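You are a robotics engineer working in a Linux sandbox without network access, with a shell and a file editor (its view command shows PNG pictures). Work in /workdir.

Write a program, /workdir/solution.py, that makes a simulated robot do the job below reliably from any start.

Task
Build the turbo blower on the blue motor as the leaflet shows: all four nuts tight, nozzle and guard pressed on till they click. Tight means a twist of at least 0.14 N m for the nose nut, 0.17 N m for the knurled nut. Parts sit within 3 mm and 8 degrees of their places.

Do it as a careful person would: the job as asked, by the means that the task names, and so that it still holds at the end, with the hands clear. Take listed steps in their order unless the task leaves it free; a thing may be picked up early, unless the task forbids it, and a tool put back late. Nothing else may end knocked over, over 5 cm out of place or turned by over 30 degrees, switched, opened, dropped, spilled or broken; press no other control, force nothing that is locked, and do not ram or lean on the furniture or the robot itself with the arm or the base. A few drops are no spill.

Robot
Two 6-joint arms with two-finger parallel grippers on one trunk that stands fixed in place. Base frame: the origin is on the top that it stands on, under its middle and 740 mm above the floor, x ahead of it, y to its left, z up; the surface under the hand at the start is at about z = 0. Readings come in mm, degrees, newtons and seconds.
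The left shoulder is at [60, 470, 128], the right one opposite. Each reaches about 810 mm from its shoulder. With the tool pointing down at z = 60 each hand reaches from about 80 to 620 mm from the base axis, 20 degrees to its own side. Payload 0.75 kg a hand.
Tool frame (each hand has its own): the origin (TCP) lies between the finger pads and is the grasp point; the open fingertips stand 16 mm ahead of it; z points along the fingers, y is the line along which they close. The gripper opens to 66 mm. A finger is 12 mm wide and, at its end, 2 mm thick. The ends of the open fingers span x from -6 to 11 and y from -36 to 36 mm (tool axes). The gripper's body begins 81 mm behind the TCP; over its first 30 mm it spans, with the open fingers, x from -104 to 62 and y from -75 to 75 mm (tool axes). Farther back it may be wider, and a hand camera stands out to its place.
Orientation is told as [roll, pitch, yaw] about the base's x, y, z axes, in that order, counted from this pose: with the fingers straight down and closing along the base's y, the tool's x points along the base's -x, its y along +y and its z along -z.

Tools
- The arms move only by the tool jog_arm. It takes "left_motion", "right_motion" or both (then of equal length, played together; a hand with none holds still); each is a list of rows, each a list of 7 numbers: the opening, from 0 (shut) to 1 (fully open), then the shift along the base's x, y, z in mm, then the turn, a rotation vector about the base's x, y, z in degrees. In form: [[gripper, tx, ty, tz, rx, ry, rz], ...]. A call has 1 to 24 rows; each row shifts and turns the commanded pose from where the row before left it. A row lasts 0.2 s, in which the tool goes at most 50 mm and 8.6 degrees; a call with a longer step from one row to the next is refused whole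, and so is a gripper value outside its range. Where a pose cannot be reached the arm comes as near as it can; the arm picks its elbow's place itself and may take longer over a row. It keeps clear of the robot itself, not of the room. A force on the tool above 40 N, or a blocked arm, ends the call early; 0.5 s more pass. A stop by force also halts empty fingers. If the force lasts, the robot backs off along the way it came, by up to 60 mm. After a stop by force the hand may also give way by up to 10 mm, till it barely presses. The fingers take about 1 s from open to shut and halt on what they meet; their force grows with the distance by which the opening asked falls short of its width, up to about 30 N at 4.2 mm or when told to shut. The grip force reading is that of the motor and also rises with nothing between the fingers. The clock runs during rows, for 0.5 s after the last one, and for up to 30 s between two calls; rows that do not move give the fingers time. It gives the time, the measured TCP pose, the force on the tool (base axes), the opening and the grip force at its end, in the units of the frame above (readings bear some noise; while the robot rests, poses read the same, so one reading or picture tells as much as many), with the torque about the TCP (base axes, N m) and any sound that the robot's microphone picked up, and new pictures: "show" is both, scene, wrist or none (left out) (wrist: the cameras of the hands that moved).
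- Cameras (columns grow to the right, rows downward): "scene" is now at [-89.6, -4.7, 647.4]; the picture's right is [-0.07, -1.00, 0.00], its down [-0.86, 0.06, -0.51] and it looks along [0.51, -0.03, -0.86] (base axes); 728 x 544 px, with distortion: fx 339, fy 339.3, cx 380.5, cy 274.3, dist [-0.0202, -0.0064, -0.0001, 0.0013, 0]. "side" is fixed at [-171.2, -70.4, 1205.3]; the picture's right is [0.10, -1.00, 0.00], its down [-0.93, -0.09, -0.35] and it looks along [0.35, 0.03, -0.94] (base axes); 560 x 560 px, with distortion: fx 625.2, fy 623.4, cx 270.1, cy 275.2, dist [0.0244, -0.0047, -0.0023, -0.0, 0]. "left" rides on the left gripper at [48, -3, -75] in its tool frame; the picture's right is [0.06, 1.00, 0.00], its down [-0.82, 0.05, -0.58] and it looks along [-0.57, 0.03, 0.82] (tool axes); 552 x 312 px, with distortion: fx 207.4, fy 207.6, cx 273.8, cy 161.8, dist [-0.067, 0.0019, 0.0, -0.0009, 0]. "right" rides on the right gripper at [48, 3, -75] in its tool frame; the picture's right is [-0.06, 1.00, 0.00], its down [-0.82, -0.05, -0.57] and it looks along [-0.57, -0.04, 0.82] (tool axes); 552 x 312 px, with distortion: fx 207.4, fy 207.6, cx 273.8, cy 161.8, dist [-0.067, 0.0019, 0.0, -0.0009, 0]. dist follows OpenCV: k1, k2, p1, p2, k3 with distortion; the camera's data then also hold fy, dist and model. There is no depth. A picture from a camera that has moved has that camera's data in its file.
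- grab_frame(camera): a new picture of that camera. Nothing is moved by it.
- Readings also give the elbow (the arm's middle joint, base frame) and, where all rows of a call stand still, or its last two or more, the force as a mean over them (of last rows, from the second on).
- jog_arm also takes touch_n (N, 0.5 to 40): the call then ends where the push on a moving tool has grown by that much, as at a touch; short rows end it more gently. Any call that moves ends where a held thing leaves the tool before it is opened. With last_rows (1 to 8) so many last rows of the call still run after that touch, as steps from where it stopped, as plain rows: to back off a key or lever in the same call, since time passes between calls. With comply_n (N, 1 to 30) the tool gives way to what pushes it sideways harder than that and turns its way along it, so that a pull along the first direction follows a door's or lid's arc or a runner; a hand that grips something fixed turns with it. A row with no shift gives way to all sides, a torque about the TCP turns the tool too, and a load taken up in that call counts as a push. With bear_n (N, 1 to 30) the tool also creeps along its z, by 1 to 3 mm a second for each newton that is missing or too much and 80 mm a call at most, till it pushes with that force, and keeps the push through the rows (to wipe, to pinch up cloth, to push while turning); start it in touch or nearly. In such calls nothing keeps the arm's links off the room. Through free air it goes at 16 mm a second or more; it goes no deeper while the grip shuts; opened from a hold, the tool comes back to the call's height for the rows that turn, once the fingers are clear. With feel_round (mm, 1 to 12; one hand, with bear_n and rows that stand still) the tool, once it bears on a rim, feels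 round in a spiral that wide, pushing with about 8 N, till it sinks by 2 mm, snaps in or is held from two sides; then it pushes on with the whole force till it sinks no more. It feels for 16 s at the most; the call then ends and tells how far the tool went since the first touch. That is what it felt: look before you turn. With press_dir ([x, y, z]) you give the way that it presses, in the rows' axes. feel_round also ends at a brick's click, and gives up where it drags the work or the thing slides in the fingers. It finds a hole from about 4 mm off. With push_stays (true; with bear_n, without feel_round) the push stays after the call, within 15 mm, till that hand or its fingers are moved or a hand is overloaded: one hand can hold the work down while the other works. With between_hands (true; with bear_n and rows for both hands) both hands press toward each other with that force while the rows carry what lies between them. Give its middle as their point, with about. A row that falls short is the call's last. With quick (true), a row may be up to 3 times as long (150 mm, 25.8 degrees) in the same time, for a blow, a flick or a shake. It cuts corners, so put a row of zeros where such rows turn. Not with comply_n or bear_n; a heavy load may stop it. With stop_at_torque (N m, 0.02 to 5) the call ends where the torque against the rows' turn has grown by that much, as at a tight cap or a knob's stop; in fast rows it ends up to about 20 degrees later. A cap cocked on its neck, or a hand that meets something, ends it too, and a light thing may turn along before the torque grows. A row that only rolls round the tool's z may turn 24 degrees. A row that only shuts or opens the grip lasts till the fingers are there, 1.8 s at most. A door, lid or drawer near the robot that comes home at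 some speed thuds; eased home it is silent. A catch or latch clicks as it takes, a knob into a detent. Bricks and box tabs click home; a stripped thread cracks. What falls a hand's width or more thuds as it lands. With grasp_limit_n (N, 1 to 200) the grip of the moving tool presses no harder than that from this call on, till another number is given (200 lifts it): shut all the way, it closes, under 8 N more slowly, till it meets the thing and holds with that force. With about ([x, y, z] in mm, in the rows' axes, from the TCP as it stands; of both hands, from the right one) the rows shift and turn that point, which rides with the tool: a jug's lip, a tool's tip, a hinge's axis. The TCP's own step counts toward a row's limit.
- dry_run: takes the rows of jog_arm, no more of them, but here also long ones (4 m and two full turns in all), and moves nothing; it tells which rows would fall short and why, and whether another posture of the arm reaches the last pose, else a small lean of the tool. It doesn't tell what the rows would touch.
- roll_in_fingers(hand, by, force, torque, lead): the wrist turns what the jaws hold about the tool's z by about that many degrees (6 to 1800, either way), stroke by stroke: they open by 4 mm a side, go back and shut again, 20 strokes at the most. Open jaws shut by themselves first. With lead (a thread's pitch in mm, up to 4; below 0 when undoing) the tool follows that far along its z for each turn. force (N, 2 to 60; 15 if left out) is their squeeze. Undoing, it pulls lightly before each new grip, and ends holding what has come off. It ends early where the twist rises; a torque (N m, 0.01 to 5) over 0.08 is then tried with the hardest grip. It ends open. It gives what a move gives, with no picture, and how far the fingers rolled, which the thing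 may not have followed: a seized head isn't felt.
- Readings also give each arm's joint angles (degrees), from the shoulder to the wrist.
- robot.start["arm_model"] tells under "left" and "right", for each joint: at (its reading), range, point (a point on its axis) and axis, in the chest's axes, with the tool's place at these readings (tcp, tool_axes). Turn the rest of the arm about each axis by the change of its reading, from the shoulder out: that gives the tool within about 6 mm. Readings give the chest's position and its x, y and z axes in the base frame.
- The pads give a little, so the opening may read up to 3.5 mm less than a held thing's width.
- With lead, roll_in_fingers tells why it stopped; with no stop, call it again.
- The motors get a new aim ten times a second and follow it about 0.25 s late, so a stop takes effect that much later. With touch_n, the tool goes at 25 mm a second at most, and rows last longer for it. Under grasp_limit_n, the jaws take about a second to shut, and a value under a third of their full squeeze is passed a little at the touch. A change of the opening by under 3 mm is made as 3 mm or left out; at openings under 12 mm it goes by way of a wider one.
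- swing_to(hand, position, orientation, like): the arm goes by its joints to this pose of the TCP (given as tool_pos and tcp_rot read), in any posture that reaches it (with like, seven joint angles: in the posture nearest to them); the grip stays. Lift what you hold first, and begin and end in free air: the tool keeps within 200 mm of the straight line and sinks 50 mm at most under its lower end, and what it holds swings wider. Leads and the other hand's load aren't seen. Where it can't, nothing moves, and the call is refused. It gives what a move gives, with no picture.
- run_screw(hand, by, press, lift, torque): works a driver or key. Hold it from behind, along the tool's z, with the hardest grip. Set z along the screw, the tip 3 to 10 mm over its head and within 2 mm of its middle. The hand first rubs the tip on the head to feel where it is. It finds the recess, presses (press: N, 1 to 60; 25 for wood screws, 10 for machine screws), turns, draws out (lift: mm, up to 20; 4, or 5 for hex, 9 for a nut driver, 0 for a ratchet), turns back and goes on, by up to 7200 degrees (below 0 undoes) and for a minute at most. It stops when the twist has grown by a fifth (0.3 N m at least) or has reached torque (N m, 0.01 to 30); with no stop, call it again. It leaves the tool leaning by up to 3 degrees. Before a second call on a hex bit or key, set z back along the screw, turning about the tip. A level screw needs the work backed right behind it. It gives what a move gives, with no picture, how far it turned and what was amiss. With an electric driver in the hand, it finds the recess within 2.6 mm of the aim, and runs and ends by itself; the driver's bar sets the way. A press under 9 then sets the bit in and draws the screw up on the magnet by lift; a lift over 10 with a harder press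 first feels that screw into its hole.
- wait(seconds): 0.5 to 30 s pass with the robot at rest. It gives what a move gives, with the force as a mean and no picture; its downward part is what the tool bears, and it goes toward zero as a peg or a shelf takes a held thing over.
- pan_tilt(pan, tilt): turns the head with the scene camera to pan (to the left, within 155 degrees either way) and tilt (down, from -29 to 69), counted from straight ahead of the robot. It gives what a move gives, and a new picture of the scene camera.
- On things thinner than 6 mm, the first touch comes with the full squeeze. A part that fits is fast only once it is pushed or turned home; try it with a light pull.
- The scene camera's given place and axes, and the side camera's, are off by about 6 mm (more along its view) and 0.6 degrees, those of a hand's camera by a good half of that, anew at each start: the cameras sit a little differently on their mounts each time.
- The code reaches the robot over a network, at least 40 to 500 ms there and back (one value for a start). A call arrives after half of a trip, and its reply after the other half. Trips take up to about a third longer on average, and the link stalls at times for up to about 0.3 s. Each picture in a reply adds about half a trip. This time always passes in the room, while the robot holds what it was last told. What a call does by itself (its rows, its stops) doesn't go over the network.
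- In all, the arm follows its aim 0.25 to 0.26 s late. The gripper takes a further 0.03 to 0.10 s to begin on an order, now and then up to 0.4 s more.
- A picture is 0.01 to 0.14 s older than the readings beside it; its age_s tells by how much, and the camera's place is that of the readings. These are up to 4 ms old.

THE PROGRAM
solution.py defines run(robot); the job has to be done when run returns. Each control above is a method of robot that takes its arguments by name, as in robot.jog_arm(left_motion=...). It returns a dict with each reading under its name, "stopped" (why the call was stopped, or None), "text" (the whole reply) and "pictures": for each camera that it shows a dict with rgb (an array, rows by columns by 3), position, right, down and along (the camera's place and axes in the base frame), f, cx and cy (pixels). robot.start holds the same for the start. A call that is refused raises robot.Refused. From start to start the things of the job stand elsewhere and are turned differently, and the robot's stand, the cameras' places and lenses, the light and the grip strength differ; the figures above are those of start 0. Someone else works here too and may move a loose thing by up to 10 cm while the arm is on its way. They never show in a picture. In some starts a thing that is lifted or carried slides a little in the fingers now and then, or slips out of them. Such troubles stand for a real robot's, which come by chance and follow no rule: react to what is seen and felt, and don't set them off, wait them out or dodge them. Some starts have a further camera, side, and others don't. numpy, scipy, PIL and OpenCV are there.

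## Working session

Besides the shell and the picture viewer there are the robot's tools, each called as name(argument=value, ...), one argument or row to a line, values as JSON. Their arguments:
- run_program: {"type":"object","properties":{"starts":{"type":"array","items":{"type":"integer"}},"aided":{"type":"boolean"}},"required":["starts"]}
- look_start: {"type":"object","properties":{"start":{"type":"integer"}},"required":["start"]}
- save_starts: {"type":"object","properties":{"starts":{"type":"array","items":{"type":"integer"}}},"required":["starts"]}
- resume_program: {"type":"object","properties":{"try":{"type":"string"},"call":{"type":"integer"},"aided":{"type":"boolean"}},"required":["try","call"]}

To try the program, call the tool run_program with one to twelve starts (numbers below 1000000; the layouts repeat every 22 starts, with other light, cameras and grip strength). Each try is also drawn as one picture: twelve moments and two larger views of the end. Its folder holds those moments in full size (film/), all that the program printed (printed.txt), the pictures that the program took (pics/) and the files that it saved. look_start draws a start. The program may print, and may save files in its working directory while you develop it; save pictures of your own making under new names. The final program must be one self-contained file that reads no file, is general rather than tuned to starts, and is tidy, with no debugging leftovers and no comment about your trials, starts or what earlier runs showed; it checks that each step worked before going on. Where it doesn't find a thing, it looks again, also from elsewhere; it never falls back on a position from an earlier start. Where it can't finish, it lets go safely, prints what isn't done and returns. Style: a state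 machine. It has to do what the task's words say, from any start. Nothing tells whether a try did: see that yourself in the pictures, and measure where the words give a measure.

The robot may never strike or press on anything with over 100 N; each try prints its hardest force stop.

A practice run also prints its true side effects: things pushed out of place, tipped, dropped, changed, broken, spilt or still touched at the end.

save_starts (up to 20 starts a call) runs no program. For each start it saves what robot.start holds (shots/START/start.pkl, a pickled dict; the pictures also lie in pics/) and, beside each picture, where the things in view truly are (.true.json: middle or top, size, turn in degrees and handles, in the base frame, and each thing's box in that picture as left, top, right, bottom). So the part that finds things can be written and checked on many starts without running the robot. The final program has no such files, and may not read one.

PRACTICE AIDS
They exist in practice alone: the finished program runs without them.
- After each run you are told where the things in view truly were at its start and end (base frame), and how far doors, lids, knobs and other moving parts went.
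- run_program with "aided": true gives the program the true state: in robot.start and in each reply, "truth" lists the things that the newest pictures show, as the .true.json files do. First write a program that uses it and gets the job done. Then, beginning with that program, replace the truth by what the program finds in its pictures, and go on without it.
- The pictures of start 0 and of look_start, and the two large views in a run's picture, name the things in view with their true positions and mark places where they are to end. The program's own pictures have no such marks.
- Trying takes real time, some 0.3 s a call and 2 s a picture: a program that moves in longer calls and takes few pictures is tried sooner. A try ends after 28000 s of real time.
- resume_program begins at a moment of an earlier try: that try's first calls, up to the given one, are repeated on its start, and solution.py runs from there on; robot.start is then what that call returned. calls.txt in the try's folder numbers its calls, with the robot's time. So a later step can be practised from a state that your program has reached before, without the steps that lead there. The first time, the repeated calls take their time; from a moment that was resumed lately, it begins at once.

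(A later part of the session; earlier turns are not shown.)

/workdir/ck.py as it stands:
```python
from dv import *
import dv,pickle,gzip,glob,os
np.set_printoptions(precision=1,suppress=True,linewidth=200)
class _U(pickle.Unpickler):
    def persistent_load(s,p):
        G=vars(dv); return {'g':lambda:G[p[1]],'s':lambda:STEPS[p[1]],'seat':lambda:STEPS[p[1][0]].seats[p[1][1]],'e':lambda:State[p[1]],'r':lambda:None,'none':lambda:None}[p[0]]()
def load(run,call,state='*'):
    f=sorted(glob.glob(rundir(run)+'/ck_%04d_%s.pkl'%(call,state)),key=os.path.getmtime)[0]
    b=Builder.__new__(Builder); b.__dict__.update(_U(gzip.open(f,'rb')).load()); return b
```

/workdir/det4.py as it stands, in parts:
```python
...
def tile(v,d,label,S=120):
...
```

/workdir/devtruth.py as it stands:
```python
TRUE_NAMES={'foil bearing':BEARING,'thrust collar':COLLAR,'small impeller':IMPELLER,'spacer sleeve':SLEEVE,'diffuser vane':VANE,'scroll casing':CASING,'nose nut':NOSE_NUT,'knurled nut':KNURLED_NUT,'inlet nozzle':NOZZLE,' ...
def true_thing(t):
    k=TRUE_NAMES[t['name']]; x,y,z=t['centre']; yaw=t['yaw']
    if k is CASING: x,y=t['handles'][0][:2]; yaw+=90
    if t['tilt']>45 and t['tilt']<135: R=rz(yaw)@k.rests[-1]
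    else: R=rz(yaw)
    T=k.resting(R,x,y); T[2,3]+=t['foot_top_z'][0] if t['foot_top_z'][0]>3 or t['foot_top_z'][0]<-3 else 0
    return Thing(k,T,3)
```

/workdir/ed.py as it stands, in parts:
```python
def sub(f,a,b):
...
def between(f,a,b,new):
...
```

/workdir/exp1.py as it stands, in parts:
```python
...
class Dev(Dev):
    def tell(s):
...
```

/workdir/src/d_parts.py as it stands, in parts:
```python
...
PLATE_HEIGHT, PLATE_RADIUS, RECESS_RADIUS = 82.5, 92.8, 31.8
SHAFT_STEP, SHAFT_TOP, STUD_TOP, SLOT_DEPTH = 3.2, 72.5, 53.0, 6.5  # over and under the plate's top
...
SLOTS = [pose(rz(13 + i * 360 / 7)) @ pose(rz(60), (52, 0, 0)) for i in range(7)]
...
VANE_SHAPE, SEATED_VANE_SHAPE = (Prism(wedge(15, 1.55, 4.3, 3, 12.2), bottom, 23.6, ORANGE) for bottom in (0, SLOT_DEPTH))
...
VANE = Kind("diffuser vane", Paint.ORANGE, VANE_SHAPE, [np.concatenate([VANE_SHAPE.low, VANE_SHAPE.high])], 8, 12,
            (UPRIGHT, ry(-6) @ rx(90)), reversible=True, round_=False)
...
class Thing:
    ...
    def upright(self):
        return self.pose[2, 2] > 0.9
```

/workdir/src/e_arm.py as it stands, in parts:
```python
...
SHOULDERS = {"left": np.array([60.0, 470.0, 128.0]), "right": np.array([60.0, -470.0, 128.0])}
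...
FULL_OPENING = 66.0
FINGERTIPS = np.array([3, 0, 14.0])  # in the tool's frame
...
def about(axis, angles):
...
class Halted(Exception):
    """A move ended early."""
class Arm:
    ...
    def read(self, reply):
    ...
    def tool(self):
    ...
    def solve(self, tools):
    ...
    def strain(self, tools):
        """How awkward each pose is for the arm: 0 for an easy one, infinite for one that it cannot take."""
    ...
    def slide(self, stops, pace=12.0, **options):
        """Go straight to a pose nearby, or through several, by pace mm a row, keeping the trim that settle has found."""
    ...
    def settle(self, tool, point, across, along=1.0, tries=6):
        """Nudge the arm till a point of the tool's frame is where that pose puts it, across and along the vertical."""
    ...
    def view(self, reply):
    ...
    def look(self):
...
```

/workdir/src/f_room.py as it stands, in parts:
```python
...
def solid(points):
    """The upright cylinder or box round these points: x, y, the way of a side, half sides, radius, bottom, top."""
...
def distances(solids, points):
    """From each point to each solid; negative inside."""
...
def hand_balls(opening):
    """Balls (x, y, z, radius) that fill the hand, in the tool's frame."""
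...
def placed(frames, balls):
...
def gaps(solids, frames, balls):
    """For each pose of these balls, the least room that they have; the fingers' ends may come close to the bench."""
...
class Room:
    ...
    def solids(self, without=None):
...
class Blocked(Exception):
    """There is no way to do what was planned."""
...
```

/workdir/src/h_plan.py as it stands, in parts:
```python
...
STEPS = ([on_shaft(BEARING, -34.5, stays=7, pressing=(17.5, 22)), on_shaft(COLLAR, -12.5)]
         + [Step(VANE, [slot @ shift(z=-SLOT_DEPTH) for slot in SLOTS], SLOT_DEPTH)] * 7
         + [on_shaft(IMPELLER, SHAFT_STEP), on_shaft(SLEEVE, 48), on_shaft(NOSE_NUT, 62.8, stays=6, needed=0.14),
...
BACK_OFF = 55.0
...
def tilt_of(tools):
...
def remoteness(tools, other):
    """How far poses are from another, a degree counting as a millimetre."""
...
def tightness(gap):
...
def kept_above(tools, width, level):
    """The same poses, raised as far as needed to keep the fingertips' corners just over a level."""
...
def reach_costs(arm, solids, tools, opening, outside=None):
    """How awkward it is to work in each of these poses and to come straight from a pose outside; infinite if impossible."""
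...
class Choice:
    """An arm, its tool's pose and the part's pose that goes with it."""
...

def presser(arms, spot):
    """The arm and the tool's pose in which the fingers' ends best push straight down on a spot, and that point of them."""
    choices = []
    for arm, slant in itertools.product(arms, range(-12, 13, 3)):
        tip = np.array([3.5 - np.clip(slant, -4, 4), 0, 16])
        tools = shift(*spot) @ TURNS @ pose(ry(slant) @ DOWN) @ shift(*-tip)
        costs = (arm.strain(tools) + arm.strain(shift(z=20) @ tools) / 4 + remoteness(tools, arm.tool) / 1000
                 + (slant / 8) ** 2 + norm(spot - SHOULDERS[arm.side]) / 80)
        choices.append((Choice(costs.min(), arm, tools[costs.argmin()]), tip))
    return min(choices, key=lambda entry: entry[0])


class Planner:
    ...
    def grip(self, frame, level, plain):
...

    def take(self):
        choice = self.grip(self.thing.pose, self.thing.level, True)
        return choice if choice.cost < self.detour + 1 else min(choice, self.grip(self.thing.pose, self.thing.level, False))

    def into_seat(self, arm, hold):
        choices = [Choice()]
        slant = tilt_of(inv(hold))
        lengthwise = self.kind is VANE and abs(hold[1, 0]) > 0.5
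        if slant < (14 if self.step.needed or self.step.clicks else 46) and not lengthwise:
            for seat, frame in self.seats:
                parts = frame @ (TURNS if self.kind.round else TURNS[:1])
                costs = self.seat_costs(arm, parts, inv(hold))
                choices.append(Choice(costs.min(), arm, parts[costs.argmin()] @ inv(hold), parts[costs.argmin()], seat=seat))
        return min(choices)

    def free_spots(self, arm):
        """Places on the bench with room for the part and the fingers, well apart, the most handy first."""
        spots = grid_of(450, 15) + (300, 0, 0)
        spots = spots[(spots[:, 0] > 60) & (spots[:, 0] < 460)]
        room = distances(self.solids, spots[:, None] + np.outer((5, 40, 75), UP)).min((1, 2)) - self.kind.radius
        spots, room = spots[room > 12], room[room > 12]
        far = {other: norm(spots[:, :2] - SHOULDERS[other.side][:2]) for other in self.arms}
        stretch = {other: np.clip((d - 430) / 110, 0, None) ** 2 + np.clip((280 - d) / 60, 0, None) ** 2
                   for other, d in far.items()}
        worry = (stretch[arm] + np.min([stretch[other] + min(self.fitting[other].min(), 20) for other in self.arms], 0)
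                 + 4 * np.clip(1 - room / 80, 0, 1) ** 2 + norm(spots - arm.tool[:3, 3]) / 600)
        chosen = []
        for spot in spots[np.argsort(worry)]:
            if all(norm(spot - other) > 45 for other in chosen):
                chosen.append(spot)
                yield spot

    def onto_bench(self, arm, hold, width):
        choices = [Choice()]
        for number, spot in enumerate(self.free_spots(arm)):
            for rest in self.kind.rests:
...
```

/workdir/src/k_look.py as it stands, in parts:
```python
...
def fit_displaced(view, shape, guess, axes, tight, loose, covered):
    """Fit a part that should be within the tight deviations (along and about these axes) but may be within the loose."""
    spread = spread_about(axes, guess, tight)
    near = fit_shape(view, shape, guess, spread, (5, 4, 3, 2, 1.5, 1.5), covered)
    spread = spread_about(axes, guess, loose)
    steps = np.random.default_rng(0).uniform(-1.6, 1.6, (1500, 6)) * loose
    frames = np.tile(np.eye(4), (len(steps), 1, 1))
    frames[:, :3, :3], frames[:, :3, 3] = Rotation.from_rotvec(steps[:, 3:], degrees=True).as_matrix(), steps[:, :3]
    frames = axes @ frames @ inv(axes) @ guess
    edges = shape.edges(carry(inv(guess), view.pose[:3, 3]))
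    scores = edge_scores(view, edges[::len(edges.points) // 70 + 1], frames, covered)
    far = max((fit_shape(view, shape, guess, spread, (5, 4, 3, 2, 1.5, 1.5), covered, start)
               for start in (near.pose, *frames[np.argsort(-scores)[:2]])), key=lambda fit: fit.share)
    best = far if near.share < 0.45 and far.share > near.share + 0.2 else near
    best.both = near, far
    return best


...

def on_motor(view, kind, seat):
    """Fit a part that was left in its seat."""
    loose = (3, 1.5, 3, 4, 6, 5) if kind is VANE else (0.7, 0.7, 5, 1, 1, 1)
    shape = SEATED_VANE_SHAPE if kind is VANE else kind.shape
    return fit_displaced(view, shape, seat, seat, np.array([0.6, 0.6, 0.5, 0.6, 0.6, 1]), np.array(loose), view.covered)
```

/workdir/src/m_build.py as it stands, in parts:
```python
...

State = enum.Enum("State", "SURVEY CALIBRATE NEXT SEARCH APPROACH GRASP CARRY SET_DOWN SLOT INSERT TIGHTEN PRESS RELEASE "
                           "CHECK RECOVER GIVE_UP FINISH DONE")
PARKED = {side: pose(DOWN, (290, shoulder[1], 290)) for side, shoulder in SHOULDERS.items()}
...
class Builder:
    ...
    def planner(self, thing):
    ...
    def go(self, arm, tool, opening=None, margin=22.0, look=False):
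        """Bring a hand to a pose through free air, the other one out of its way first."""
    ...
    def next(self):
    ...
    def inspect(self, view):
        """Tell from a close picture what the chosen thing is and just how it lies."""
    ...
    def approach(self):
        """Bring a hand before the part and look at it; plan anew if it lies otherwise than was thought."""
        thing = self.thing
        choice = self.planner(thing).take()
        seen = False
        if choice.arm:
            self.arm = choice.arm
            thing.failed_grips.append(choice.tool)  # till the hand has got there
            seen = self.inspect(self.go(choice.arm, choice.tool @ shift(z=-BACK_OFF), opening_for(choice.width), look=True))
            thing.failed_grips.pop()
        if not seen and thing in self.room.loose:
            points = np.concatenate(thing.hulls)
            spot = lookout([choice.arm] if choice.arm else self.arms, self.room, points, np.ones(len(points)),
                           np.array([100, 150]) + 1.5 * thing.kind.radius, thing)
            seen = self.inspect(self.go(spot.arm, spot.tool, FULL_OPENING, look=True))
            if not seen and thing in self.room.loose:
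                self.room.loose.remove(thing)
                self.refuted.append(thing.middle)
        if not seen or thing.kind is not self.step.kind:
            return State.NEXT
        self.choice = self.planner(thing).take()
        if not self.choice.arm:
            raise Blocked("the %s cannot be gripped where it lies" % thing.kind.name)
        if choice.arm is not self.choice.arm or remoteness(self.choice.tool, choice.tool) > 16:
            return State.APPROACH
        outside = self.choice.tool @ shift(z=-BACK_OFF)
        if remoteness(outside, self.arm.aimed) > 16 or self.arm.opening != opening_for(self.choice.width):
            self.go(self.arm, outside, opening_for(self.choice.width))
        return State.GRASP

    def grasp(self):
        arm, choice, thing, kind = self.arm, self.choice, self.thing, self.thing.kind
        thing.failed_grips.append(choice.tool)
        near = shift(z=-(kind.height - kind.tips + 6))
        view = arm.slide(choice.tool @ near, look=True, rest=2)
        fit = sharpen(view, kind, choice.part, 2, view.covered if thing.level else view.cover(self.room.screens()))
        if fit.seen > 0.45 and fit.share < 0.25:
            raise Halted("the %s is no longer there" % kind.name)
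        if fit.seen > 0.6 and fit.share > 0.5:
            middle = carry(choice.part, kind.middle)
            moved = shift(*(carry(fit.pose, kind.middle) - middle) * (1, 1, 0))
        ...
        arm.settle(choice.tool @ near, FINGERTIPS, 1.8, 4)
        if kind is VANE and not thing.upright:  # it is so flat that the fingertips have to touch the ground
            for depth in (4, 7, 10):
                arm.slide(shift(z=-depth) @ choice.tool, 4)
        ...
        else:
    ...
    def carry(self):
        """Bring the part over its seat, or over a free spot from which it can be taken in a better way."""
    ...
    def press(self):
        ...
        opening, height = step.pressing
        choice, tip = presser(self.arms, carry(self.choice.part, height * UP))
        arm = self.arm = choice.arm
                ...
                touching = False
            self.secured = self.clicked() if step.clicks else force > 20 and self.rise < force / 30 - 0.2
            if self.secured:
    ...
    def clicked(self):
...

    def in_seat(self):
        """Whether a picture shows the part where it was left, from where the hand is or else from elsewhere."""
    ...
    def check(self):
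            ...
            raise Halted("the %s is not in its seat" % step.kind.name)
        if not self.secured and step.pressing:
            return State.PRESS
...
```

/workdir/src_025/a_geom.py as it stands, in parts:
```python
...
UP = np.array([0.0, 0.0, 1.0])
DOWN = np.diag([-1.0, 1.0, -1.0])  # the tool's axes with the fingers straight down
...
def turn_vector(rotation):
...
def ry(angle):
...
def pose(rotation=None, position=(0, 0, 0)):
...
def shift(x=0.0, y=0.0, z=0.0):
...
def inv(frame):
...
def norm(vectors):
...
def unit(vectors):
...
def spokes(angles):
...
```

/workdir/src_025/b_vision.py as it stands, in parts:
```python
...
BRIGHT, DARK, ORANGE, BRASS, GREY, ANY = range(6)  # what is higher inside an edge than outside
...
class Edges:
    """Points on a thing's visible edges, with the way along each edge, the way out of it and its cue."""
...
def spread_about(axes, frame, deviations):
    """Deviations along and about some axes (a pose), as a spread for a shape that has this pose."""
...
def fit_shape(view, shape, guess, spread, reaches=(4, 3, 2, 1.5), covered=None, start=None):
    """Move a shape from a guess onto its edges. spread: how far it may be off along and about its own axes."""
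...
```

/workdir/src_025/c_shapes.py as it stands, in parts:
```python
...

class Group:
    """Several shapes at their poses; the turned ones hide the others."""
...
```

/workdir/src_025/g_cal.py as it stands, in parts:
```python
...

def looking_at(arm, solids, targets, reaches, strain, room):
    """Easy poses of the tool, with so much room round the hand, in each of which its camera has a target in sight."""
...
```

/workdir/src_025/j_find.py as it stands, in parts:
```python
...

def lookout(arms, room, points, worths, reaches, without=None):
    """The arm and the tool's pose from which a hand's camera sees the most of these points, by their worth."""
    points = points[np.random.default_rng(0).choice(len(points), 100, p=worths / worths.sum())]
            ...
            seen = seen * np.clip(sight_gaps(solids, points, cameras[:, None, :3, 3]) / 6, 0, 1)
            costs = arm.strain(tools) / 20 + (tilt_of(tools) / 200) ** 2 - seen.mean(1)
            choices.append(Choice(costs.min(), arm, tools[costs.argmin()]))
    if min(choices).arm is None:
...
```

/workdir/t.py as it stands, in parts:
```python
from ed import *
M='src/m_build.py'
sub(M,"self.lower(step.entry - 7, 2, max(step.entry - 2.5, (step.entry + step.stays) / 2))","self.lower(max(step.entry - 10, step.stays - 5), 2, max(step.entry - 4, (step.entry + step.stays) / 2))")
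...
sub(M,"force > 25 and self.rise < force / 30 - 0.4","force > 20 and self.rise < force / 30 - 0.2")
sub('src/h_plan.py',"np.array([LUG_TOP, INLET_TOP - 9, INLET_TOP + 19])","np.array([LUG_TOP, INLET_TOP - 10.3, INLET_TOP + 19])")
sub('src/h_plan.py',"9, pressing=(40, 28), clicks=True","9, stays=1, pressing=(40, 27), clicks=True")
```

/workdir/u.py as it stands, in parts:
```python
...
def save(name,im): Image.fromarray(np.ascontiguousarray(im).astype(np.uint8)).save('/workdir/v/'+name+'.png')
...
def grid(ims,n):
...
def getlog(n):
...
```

View /workdir/v/a.png

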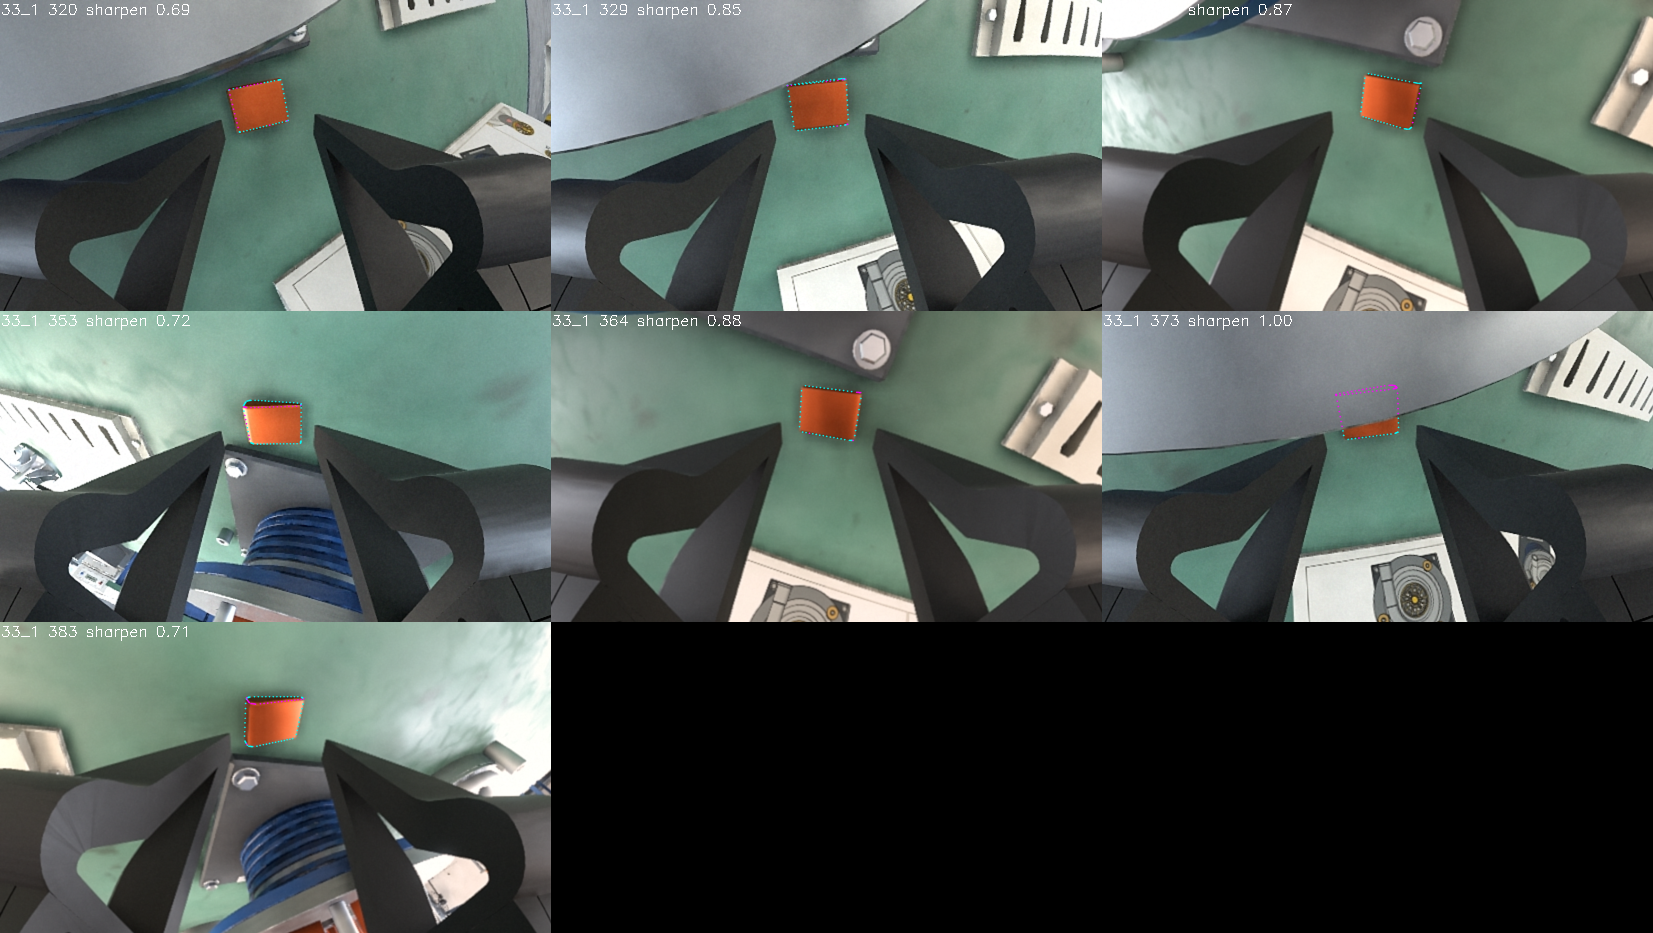

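```bash
cd /workdir && grep -l "RES tilt" runs/*/trace.txt | while read f; do echo $f; grep -h "RES" $f | cut -c1-120; done; python tr.py 33_5 GRASP 226 280 | grep "^ #\|!!" | cut -c1-120; grep -h -B0 "tilt 90" runs/033_start*/trace.txt | grep "in_hand diff" | cut -c1-170 | head
```

```text
runs/026_start5/trace.txt
RES tilt 6 over 4 sq 200 True [-1.6 -0.7  0.3] [ 1.3  3.3 -0.2] w 28.9 28.9 28.9
RES tilt 30 over 4 sq 200 True [ 1.8 -0.1  0.8] [3.6 1.9 0.6] w 28.9 28.9 28.9
runs/027_start5/trace.txt
RES tilt 30 over 4 sq 10 True [ 0.6 -1.1  0.8] [3.  2.4 0.3] w 29.6 29.6 29.3
RES tilt 40 over 4 sq 10 True [ 1.2 -0.3  0.9] [3.3 2.4 0.5] w 29.3 29.3 29.3
RES tilt 51 over 4 sq 10 True [1.1 1.5 7.2] [1.1 1.6 6.9] w 0.0 0.0 0
RES tilt 30 over 8 sq 10 True [ 1.9 -0.2  0.7] [4.4 3.2 0.3] w 29.3 29.3 0
RES tilt 40 over 8 sq 10 True [1.2 1.  0.7] [4.2 3.7 0. ] w 29.3 29.3 29.3
 #229 l rows 6 w 42.2 gf 0 F [-9. 0. 4.] rel [-0.5 -0.2 -16.7 0.2 -0.3 0.1]
 #230 l rows 7 w 41.0 gf 0 F [-25. 2. 21.] rel [2.8 -2.3 -1.9 0.6 0.9 0.2]
 #231 l rows 3 w 0.0 gf 18 F [-7. 5. 8.] rel [4.8 -6.9 -0.1 1.1 0.9 -0.]
!! the fingers have not closed on the diffuser vane
 #239 l rows 6 w 42.2 gf 0 F [11. 2. 1.] rel [0.3 1.2 -16.1 -0.1 0.2 0.2]
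 #240 l rows 2 w 42.2 gf 0 F [-15. 1. 2.] rel [-1.7 -0.5 -16. -0.1 0.1 -0.2]
 #241 l rows 7 w 41.4 gf 0 F [16. 7. 24.] rel [-2.8 0.5 -4.7 -0.1 -0.5 -0.1]
 #242 l rows 3 w 1.9 gf 34 F [9. 15. 17.] rel [-4.5 13.4 -4.4 -1.1 -1. -0.5]
!! the fingers have not closed on the diffuser vane
 #248 l rows 6 w 42.2 gf 0 F [14. 1. -2.] rel [-0.2 0.9 -14.3 -0.1 0.3 -0.3]
 #249 l rows 2 w 42.2 gf 0 F [-3. 0. -8.] rel [-0.5 -0.5 -17.3 -0.1 0.3 -0.1]
 #250 l rows 7 w 41.4 gf 0 F [16. 6. 21.] rel [-1.7 1.6 -4.4 0.1 -0.2 -0.6]
 #251 l rows 3 w 0.0 gf 26 F [6. 5. 8.] rel [-2.4 5.5 -0.4 -0.3 -0.4 -0.3]
!! the fingers have not closed on the diffuser vane
 #258 l rows 5 w 42.2 gf 0 F [1. 3. 6.] rel [0.1 0.4 -17.4 0.1 -0.3 0.4]
 #259 l rows 7 w 41.4 gf 0 F [-27. 7. 21.] rel [3.4 -1.1 -0.9 0.3 1.3 0.3]
 #260 l rows 3 w 0.0 gf 16 F [-6. 6. 9.] rel [7. -5.7 0.9 1.1 1.3 -0.2]
!! the fingers have not closed on the diffuser vane
 #266 l rows 6 w 42.2 gf 0 F [-11. 2. 3.] rel [-0. -0.2 -17.2 0.2 -0.2 -0.2]
 #267 l rows 7 w 41.4 gf 0 F [0. -3. -1.] rel [2.2 -1.1 -2. 0.3 0.6 0.1] stopped in row 7 (left hand): the force on the 
!! stopped in row 7 (left hand): the force on the tool passed its limit at 40 N (the readings are from after the stop); 
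 #275 l rows 6 w 42.2 gf 0 F [-10. 1. 3.] rel [-2.9 -0.2 -16.2 0. -0.5 0.1]
 #276 l rows 7 w 41.4 gf 0 F [-28. 6. 21.] rel [3.3 -1. -1.3 0.2 1.3 0.2]
 #277 l rows 3 w 0.0 gf 16 F [-6. 7. 9.] rel [6.8 -7.2 0.6 1.2 1.6 -0.2]
!! the fingers have not closed on the diffuser vane
```

```bash
cd /workdir && python showfit.py 33_5 sharpen,vane 226 280 1; python - <<'E'
from ck import *
for c in (228,238,247,257):
    try: b=load('33_5',c,'GRASP')
    except Exception as e: print(c,e); continue
    ch=b.choice; print(c,'tilt %.0f'%tilt_of(ch.tool),'y axis',ch.tool[:3,1].round(2).tolist(),'z',ch.tool[:3,2].round(2).tolist(),'tips',carry(ch.tool,FINGERTIPS),'in part',carry(inv(ch.part)@ch.tool,FINGERTIPS),'thin',carry(ch.part,(-15,0,12)),'thick',carry(ch.part,(15,0,12)),b.arm.solve(ch.tool))
E
```

```text
228 tilt 35 y axis [-0.27, -0.92, 0.28] z [0.43, -0.38, -0.82] tips [378.3 426.6   8.6] in part [ 0.7  6.7 15.2] thin [384.1 440.7   0.4] thick [378.8 411.4   3.5] [ -8.9  -0.9 146.2  66.7  29.2  99.2]
238 tilt 35 y axis [-0.11, 0.95, -0.28] z [-0.49, -0.3, -0.82] tips [381.  425.1   8.6] in part [ 0.6 -5.9 15.2] thin [377.7 440.    1.1] thick [377.9 410.2   4.2] [ -1.9  27.2 100.8  14.5  84.3  -6. ]
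247 tilt 35 y axis [-0.1, 0.95, -0.28] z [-0.49, -0.29, -0.82] tips [379.6 424.5   8.6] in part [ 0.7 -6.4 15.2] thin [376.5 439.4   0.7] thick [376.4 409.6   3.8] [ -1.6  27.1 101.   14.3  84.3  -6.4]
257 tilt 35 y axis [-0.09, -0.96, 0.28] z [0.49, -0.29, -0.82] tips [363.3 424.5   8.6] in part [ 0.7  6.2 15.2] thin [366.2 439.5   0.8] thick [366.6 409.7   3.9] [ -4.   -5.9 152.4  77.7  20.2 101.7]
```

View /workdir/v/a.png

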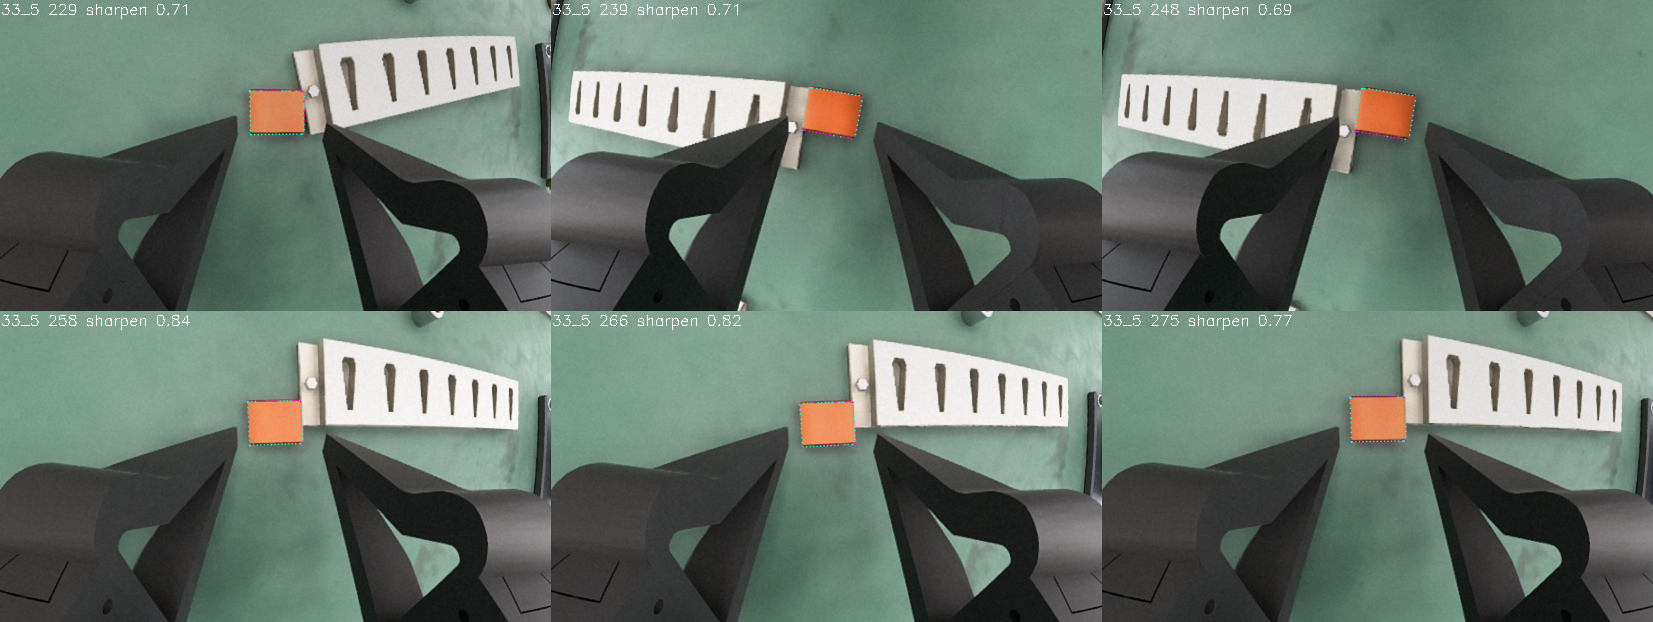

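```bash
cd /workdir && grep -h -B3 "cannot be gripped" runs/033_start*/trace.txt | grep "examine\|^#" | cut -c1-190; python - <<'E'
from dv import *
ims=[]
for run,ns in (('33_5',(215,216,217)),('33_1',(316,317))):
  for e in getlog(run):
    if 'r' in e and e['n'] in ns:
        for p in e['r']['pictures'].values():
            if p['file']: im=rgb(p).copy(); cv2.putText(im,run+' '+str(e['n']),(0,14),0,.5,(255,255,255)); ims.append(im)
for s in (5,9):
    ims.append(load(s)['pictures']['scene']['rgb'][40:352,100:652])
save('a',grid(ims[:6],3))
E
```

```text
   examine diffuser vane share 0.98 n 83 seen 1.00 [ 0.3  0.4 -0.8  0.3 -0.1 -1.3]  at [425.7  -6.7  11. ] TRUE c[420.  -6.  12.] z[ 0. 24.] yaw 89 tilt 0
   examine diffuser vane share 0.68 n 54 seen 1.00 [ 0.9 -0.6 -0.8  0.3  0.2  2.6]  at [417.4  19.8  11. ] TRUE c[418.  18.  12.] z[ 0. 24.] yaw 122 tilt 0
```

View /workdir/v/a.png

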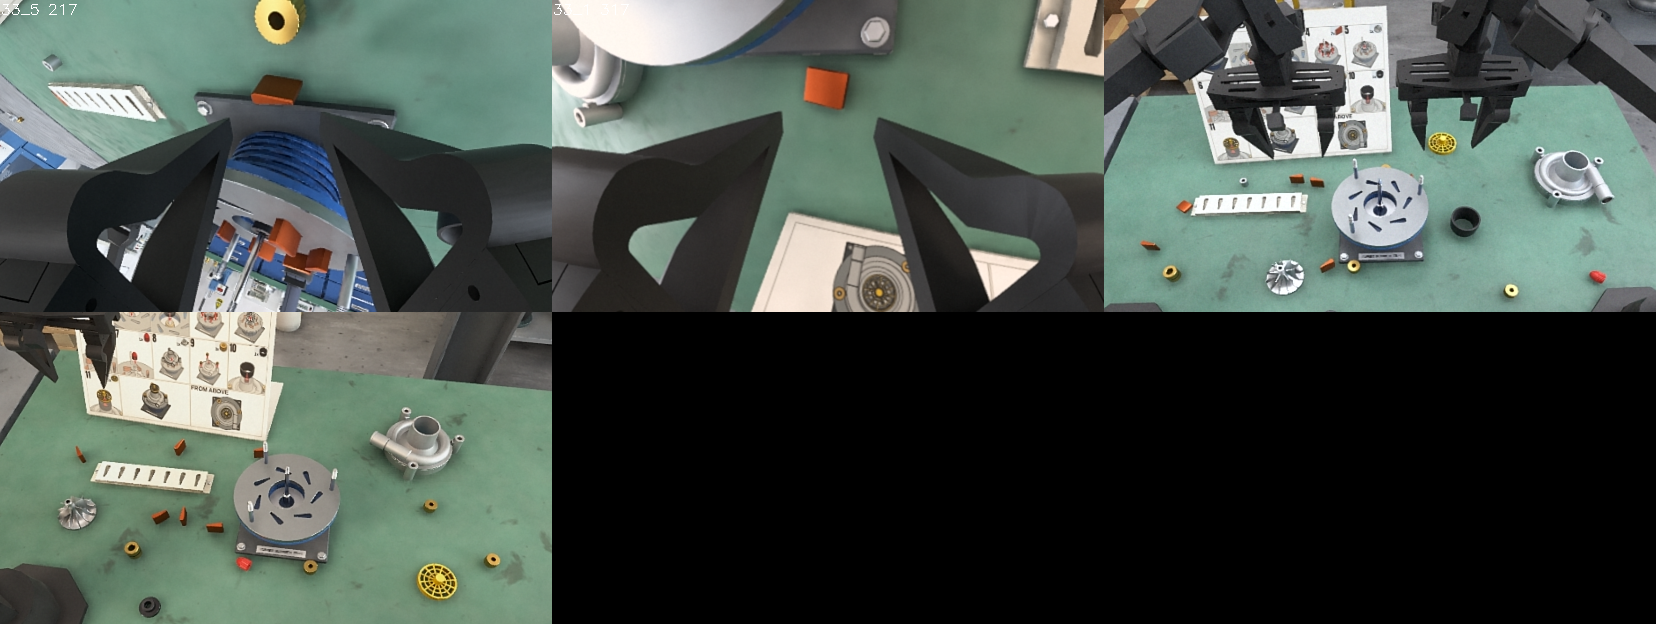

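```bash
cd /workdir && cat plantest.py | head -50; python - <<'E'
from ck import *
b=load('33_5',217,'RECOVER')
t=b.thing; print(t.middle,b.room.motor[:3,3],b.room.leaflet[:3,3],[(o.kind.name,o.middle) for o in b.room.loose if norm(o.middle-t.middle)<150])
import time
t0=time.time(); c=b.planner(t).take(); print(c.cost,time.time()-t0)
all_=list(b.room.loose)
for o in all_:
    if o is not t and norm(o.middle-t.middle)<150:
        b.room.loose=[x for x in all_ if x is not o]; c=b.planner(t).take(); print('without',o.kind.name,c.cost,c.width, c.arm and (c.arm.side,tilt_of(c.tool)))
b.room.loose=all_
for d in ((0,20),(0,40),(0,60),(0,-20),(0,-40),(0,-60),(10,0),(-3,0)):
    p=t.pose.copy(); t.pose=shift(*d)@p; c=b.planner(t).take(); print(d,c.cost,c.width,c.arm and (c.arm.side,tilt_of(c.tool))); t.pose=p
E
```

```text
from dv import *
exec(open('devtruth.py').read())
import time,sys
class R: pass
for s in range(int(sys.argv[1]),int(sys.argv[2])):
    r=R(); r.start=load(s); room=Room(); room.start=r.start
    v=View(r.start['pictures']['scene']); f=find_plate(v,shift(310,0,PLATE_HEIGHT),170); p=v.on_level(v.pixels(f.pose[:3,3]),82.5)[0]
    m=(270+50*round((p[0]-270)/50),50*round(p[1]/50)); room.motor=shift(*m,PLATE_HEIGHT)
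    room.furniture=[block((355,405),(m[1]+160,m[1]+410),(0,10))]
    arms=[Arm(r,'left'),Arm(r,'right')]
    room.loose=[true_thing(t) for t in truth(s)]
    out=[]; t0=time.time(); used=[]
    for st in STEPS:
        c=[t for t in room.loose if t.kind is st.kind]
        if not c: continue
        seats=[x for x in st.seats if not any(x is y for y in used)]
        t=min(c,key=lambda t:Planner(arms,room,st,seats,t).take().cost); o=st.kind.name.split()[-1][:2]+':'
        for k in range(4):
            P=Planner(arms,room,st,seats,t); g=P.take()
            if g.arm is None: o+='NONE%s'%t.middle.round(); p=Choice(); break
            hold=inv(g.tool)@g.part; p=P.put(g.arm,hold,g.width)
            o+='%s%d'%(g.arm.side[0],round(tilt_of(g.tool)))+('/%.0f'%g.cost if g.cost>4 else '')
            if p.arm is None: o+='NOPUT'; break
            if p.seat is not None: break
            o+='>'; t.pose=p.part; t.moves+=1
        if p.seat is None: p.seat=seats[0]
        used.append(p.seat); room.loose.remove(t); t.pose=room.motor@p.seat; room.built.append(t); out.append(o)
    print(s,m,' '.join(out),round(time.time()-t0))
[425.7  -6.7  11. ] [325.7  -0.6  82.5] [523.  181.9   0. ] [('knurled nut', array([471.7, -17.4,   8.9])), ('diffuser vane', array([425.7,  -6.7,  11. ]))]
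inf 0.25075340270996094
without knurled nut 12.49028873019554 8.0 ('right', np.float64(45.829256462184816))
(0, 20) 11.74386754351089 30.0 ('right', np.float64(31.107242924391105))
(0, 40) 8.056247633849772 8.0 ('left', np.float64(32.13051645654209))
(0, 60) 7.077923926522177 8.0 ('left', np.float64(23.271487398113358))
(0, -20) 10.269088519609172 30.0 ('right', np.float64(31.107242924391105))
(0, -40) 6.882920863507514 30.0 ('right', np.float64(23.491379351350005))
(0, -60) 5.912707582835562 30.0 ('right', np.float64(23.491379351350005))
(10, 0) 8.950795597967725 30.0 ('right', np.float64(31.107242924391105))
(-3, 0) 12.191336249792094 30.0 ('right', np.float64(31.107242924391105))
```

```bash
cd /workdir && cp -r src src_033 && python - <<'E'
from ed import *
sub('src/c_shapes.py','''class Group:''','''class BeforeGrey:
    """A shape before a grey ground, against which its own greyness does not tell."""

    def __init__(self, shape):
        self.shape = shape

    def edges(self, eye):
        edges = self.shape.edges(eye)
        return Edges(edges.points, edges.along, edges.out, np.where(edges.cue == GREY, ANY, edges.cue))


class Group:''')
s=open('src/k_look.py').read()
s=s[:s.index('def on_motor')]+'''def on_motor(view, kind, seat):
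    """Fit a part that was left in its seat, where one end of a vane may have stayed up."""
    if kind is not VANE:
        return fit_displaced(view, BeforeGrey(kind.shape), seat, seat, np.array([0.6, 0.6, 0.5, 0.6, 0.6, 1]),
                             np.array([0.7, 0.7, 5, 1, 1, 1]), view.covered)
    middle = seat @ shift(*kind.middle)
    spread = spread_about(middle, seat, (1.5, 0.7, 2, 1.5, 8, 1.5))
    starts = [middle @ pose(ry(tilt), rise * UP) @ shift(*-kind.middle)
              for tilt, rise in ((0, 0), (8, 2), (-8, 2), (16, 4), (-16, 4), (0, SLOT_DEPTH))]
    fits = [fit_shape(view, SEATED_VANE_SHAPE, seat, spread, (4, 3, 2, 1.5, 1.5), start=start) for start in starts]
    return max(fits, key=lambda fit: fit.share + 0.1 * (fit is fits[0]))
'''
open('src/k_look.py','w').write(s)
sub('src/j_find.py','''def lookout(arms, room, points, worths, reaches, without=None):
    """The arm and the tool's pose from which a hand's camera sees the most of these points, by their worth."""''','''def lookout(arms, room, points, worths, reaches, without=None, side=np.zeros(3)):
    """The arm and the tool's pose from which a hand's camera sees the most of these points, by their worth,
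    and sees them from the given side or its opposite."""''')
sub('src/j_find.py','''            costs = arm.strain(tools) / 20 + (tilt_of(tools) / 200) ** 2 - seen.mean(1)
''','''            aslant = np.minimum(np.abs(unit(cameras[:, :3, 3] - points.mean(0)) @ side), 0.62)
            costs = (arm.strain(tools) / 20 + (tilt_of(tools) / 200) ** 2 + remoteness(tools, arm.tool) / 4000
                     - seen.mean(1) - aslant)
''')
sub('src/h_plan.py','''for slot in SLOTS], SLOT_DEPTH)] * 7''','''for slot in SLOTS], SLOT_DEPTH, pressing=(1, VANE.height))] * 7''')
sub('src/h_plan.py','''def presser(arms, spot):''','''def presser(arms, solids, spot, opening):''')
sub('src/h_plan.py','''        costs = (arm.strain(tools) + arm.strain(shift(z=20) @ tools) / 4 + remoteness(tools, arm.tool) / 1000
                 + (slant / 8) ** 2 + norm(spot - SHOULDERS[arm.side]) / 80)''','''        cramped = np.clip(7 - gaps(solids, shift(z=3) @ tools, hand_balls(opening)), 0, 7) / 2
        costs = (arm.strain(tools) + arm.strain(shift(z=20) @ tools) / 4 + remoteness(tools, arm.tool) / 1000
                 + cramped + (slant / 8) ** 2 + norm(spot - SHOULDERS[arm.side]) / 80)''')
sub('src/h_plan.py','''    def take(self):
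        choice = self.grip(self.thing.pose, self.thing.level, True)
        return choice if choice.cost < self.detour + 1 else min(choice, self.grip(self.thing.pose, self.thing.level, False))
''','''    def take(self):
        thing = self.thing
        choice = self.grip(thing.pose, thing.level, True)
        if choice.cost < self.detour + 1 or thing.flat:
            return choice
        return min(choice, self.grip(thing.pose, thing.level, False))

    def shove(self):
        """The shut fingers' pose behind the part, and the part's pose at a better place to which they can push it."""
        thing, points = self.thing, np.concatenate(self.thing.hulls)
        moves = (spokes(range(0, 360, 15)) * np.reshape((30, 55), (2, 1, 1))).reshape(-1, 3)
        room = distances(self.solids, points + np.linspace(0, 1, 6)[:, None, None, None] * moves[:, None]).min((2, 3))
        moves = moves[room[1:].min(0) > np.minimum(room[0] - 1, 2)]
        room = distances(self.solids, thing.middle + moves[:, None] + np.outer((0, 35, 70), UP)).min((1, 2))
        moves, room = (values[np.argsort(-room)[:20]] for values in (moves, np.minimum(room, 60)))
        costs = [min(self.grip(shift(*move) @ thing.pose, thing.level, True).cost, self.detour + 16) for move in moves] - room / 12
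        choices = [Choice()]
        for i in np.argsort(costs):
            if costs[i] < min(choices).cost:
                choices += [self.pusher(arm, moves[i], costs[i]) for arm in self.arms]
        return min(choices)

    def pusher(self, arm, move, cost):
        """The best way for one arm to push the part so far, with the very ends of its fingers."""
        thing, balls, way = self.thing, hand_balls(0), unit(move)
        own = np.array([solid(hull) for hull in thing.hulls])
        yaw, pitch, roll = np.random.default_rng(thing.moves).uniform((-180, -50, -45), (180, 50, 45), (700, 3)).T
        tools = np.tile(shift(*thing.middle[:2], thing.level - 20), (len(yaw), 1, 1))
        tools[:, :3, :3] = about(2, yaw) @ about(1, pitch) @ about(0, roll) @ DOWN
        tools = kept_above(tools @ shift(*-FINGERTIPS), 2, thing.level + 1.5)
        tools, back = tools[arm.strain(tools) < 2], 0
        for _ in range(self.kind.radius.astype(int) // 2 + 8):
            touching = gaps(own, tools + shift(z=9) - np.eye(4), balls - (0, 0, 0, 0)) < -99
        return Choice()
''')
E
cat ed.py
```

```text
def sub(f,a,b):
    f='/workdir/'+f; s=open(f).read(); assert s.count(a)==1,(f,s.count(a),a); open(f,'w').write(s.replace(a,b))
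def between(f,a,b,new):
    f='/workdir/'+f; s=open(f).read(); i=s.index(a); j=s.index(b,i+1) if b else len(s); open(f,'w').write(s[:i]+new+s[j:])
```

```bash
cd /workdir && python - <<'E'
from ed import *
between('src/h_plan.py','    def pusher(self','    def into_seat','''    def pusher(self, arm, move, cost):
        """The best way for one arm to push the part so far with the very ends of its fingers."""
        thing, balls, way = self.thing, hand_balls(0), unit(move)
        own = np.array([solid(hull) for hull in thing.hulls])
        tools = shift(*thing.middle[:2], thing.level - 20) @ leaning(np.random.default_rng(thing.moves), 700, 180, 45)
        tools = kept_above(tools @ shift(*-FINGERTIPS), 2, thing.level + 1.5)
        tools = tools[arm.strain(tools) < 2]
        if not len(tools):
            return Choice()
        backs = np.arange(0, self.kind.radius + 25, 2.0)
        clear = [(distances(own, placed(tools, balls) - back * way).min(-1) - balls[:, 3]).min(-1) > 5 for back in backs]
        backs = backs[np.argmax(clear, 0)]
        tools[:, :3, 3] -= backs[:, None] * way
        costs = (cost + (backs - backs.min()) / 3 + 3 * (thing.flat and thing.pose[:3, 0] @ way > 0.5)
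                 + reach_costs(arm, np.concatenate([self.solids, own]), tools, 0)
                 + reach_costs(arm, self.solids, shift(*move + 5 * way) @ tools, 0)
                 + tightness(gaps(self.solids, shift(*move / 2) @ tools, balls)))
        return Choice(costs.min(), arm, tools[costs.argmin()], shift(*move) @ thing.pose)

''')
sub('src/g_cal.py','''def looking_at(arm''','''def leaning(random, count, yaw, lean):
    """So many chance poses of the tool, turned and leaning from straight down by up to these angles."""
    yaw, pitch, roll = random.uniform(-1, 1, (3, count)) * np.reshape((yaw, 1.4 * lean, lean), (3, 1))
    tools = np.tile(np.eye(4), (count, 1, 1))
    tools[:, :3, :3] = about(2, yaw) @ about(1, pitch) @ about(0, roll) @ DOWN
    return tools


def looking_at(arm''')
sub('src/d_parts.py','''        return self.pose[2, 2] > 0.9
''','''        return self.pose[2, 2] > 0.9

    @property
    def flat(self):
        return self.kind is VANE and not self.upright
''')
f='src/m_build.py'
sub(f,'APPROACH GRASP CARRY SET_DOWN SLOT INSERT TIGHTEN PRESS RELEASE "\n                           "CHECK','APPROACH SHOVE GRASP CARRY SET_DOWN SLOT INSERT TIGHTEN PRESS "\n                           "RELEASE CHECK')
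sub(f,'''        if not self.choice.arm:
            raise Blocked("the %s cannot be gripped where it lies" % thing.kind.name)
''','''        if not self.choice.arm or len(thing.failed_grips) > 2:
            return State.SHOVE
''')
sub(f,'''    def grasp(self):''','''    def shove(self):
        """Push a part that cannot be gripped where it lies to a better place."""
        thing = self.thing
        thing.moves, thing.failed_grips = thing.moves + 1, []
        choice = self.planner(thing).shove()
        if not choice.arm:
            raise Blocked("the %s cannot be gripped where it lies" % thing.kind.name)
        arm, before = choice.arm, thing.middle
        self.arm, move = arm, carry(choice.part, thing.kind.middle) - before
        if self.inspect(self.go(arm, choice.tool @ shift(z=-BACK_OFF), 0, look=True)):
            if norm(thing.middle - before) > 10:
                return State.APPROACH
            choice.tool = shift(*thing.middle - before) @ choice.tool
        arm.slide(choice.tool, 6)
        arm.settle(choice.tool, FINGERTIPS, 2.5, 1.5, tries=3)
        arm.slide(shift(*move + 5 * unit(move)) @ choice.tool, 4)
        thing.pose, thing.clarity = shift(*move) @ thing.pose, 0.2
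        arm.slide(shift(*-4 * unit(move)) @ arm.aimed @ shift(z=-BACK_OFF), 8)
        return State.APPROACH

    def grasp(self):''')
sub(f,'if kind is VANE and not thing.upright:  # it is so flat that the fingertips','if thing.flat:  # the fingertips')
sub(f,'choice, tip = presser(self.arms, carry(self.choice.part, height * UP))','choice, tip = presser(self.arms, self.room.solids(self.thing), carry(self.choice.part, height * UP), opening)')
sub(f,'''self.clicked() if step.clicks else force > 20 and self.rise < force / 30 - 0.2''','''self.clicked() if step.clicks else force > 20 and (step.kind is VANE or self.rise < force / 30 - 0.2)''')
between(f,'    def in_seat(self):','        if not self.secured and step.pressing:','''    def views_of_seat(self, seat):
        """Pictures of the part on the motor, from where the hand is and from elsewhere; of a vane only from its side."""
        kind = self.step.kind
        if kind is not VANE:
            yield self.arm.look()
        points = np.maximum(carry(seat, kind.points), (-np.inf, -np.inf, PLATE_HEIGHT + 4))
        for arm in sorted(self.arms, key=lambda arm: arm is not self.arm):
            with contextlib.suppress(Blocked):
                spot = lookout([arm], self.room, points, np.ones(len(points)), np.array([100, 150]) + kind.radius, self.thing,
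                               seat[:3, 1] * (kind is VANE))
                yield self.go(arm, spot.tool, FULL_OPENING, look=True)

    def check(self):
        """See that the part sits where it belongs; then fasten it, or go on to the next."""
        step, thing = self.step, self.thing
        seat = shift(z=self.rise * (step.kind is not VANE)) @ self.choice.part
        fits = (on_motor(view, step.kind, seat) for view in self.views_of_seat(seat))
        fit = next((fit for fit in fits if fit.share > 0.45 and fit.seen > 0.5), None)
        if not fit:
            self.room.built.remove(thing)
            self.lost_at, self.thing = thing.middle, None
            raise Halted("the %s is not in its seat" % step.kind.name)
        if step.kind is VANE:
            self.rise = max((carry(fit.pose, VANE.middle) - thing.middle)[2] + 1, 0)
            self.secured = self.rise < 3.5 and abs(turn_vector(inv(seat) @ fit.pose)[1]) < 4.5
''')
sub('src/k_look.py','''    best = far if near.share < 0.45 and far.share > near.share + 0.2 else near
    best.both = near, far
    return best''','''    best = far if near.share < 0.45 and far.share > near.share + 0.2 else near
    best.both = near, far
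    return best''')
E
cat > t5.py <<'E'
from ck import *
import time
for run,call,st in (('33_5',217,'RECOVER'),('33_5',228,'GRASP'),('33_1',319,'GRASP'),('33_1',372,'GRASP')):
    b=load(run,call,st); t=b.thing
    t0=time.time(); P=b.planner(t); c=P.take(); s=P.shove()
    print(run,t.middle,'take',c.cost,'detour %.1f'%P.detour,'shove %.1f'%s.cost,s.arm and (s.arm.side,'tilt %.0f'%tilt_of(s.tool),carry(s.tool,FINGERTIPS)-t.middle,(s.part-t.pose)[:3,3],P.grip(s.part,0,True).cost),'%.1f s'%(time.time()-t0))
E
python t5.py
```

```text
33_5 [425.7  -6.7  11. ] take inf detour 2.1 shove 9.6 ('right', 'tilt 47', array([ -6.2, -23.2,  -3.7]), array([14.2, 53.1,  0. ]), np.float64(4.136811147472413)) 6.0 s
33_5 [381.6 426.    1.9] take inf detour 2.1 shove 13.9 ('left', 'tilt 21', array([21.3, -5.7,  3.7]), array([-53.1,  14.2,   0. ]), np.float64(9.59250044559472)) 6.6 s
33_1 [427.5  -2.4  -3.7] take inf detour 2.7 shove 17.1 ('left', 'tilt 35', array([-13. ,  22.5,   9.9]), array([ 27.5, -47.6,   0. ]), np.float64(14.553551735048462)) 8.7 s
33_1 [433.4   4.5   2.2] take inf detour 2.7 shove 14.9 ('left', 'tilt 22', array([-14. ,  24.2,   3.1]), array([ 15., -26.,   0.]), np.float64(15.13801032738179)) 8.3 s
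```

```bash
cd /workdir && ls runs/033_start2 | grep CHECK | tail -3; ls runs/033_start2 | grep -A1 "ck_0146"; python build.py from=33_2:146 until=12
```

```text
ck_0214_CHECK.pkl
ck_0239_CHECK.pkl
ck_0257_CHECK.pkl
ck_0146_CHECK.pkl
ck_0147_NEXT.pkl
/workdir/runs/033_start2/ck_0146_CHECK.pkl
```

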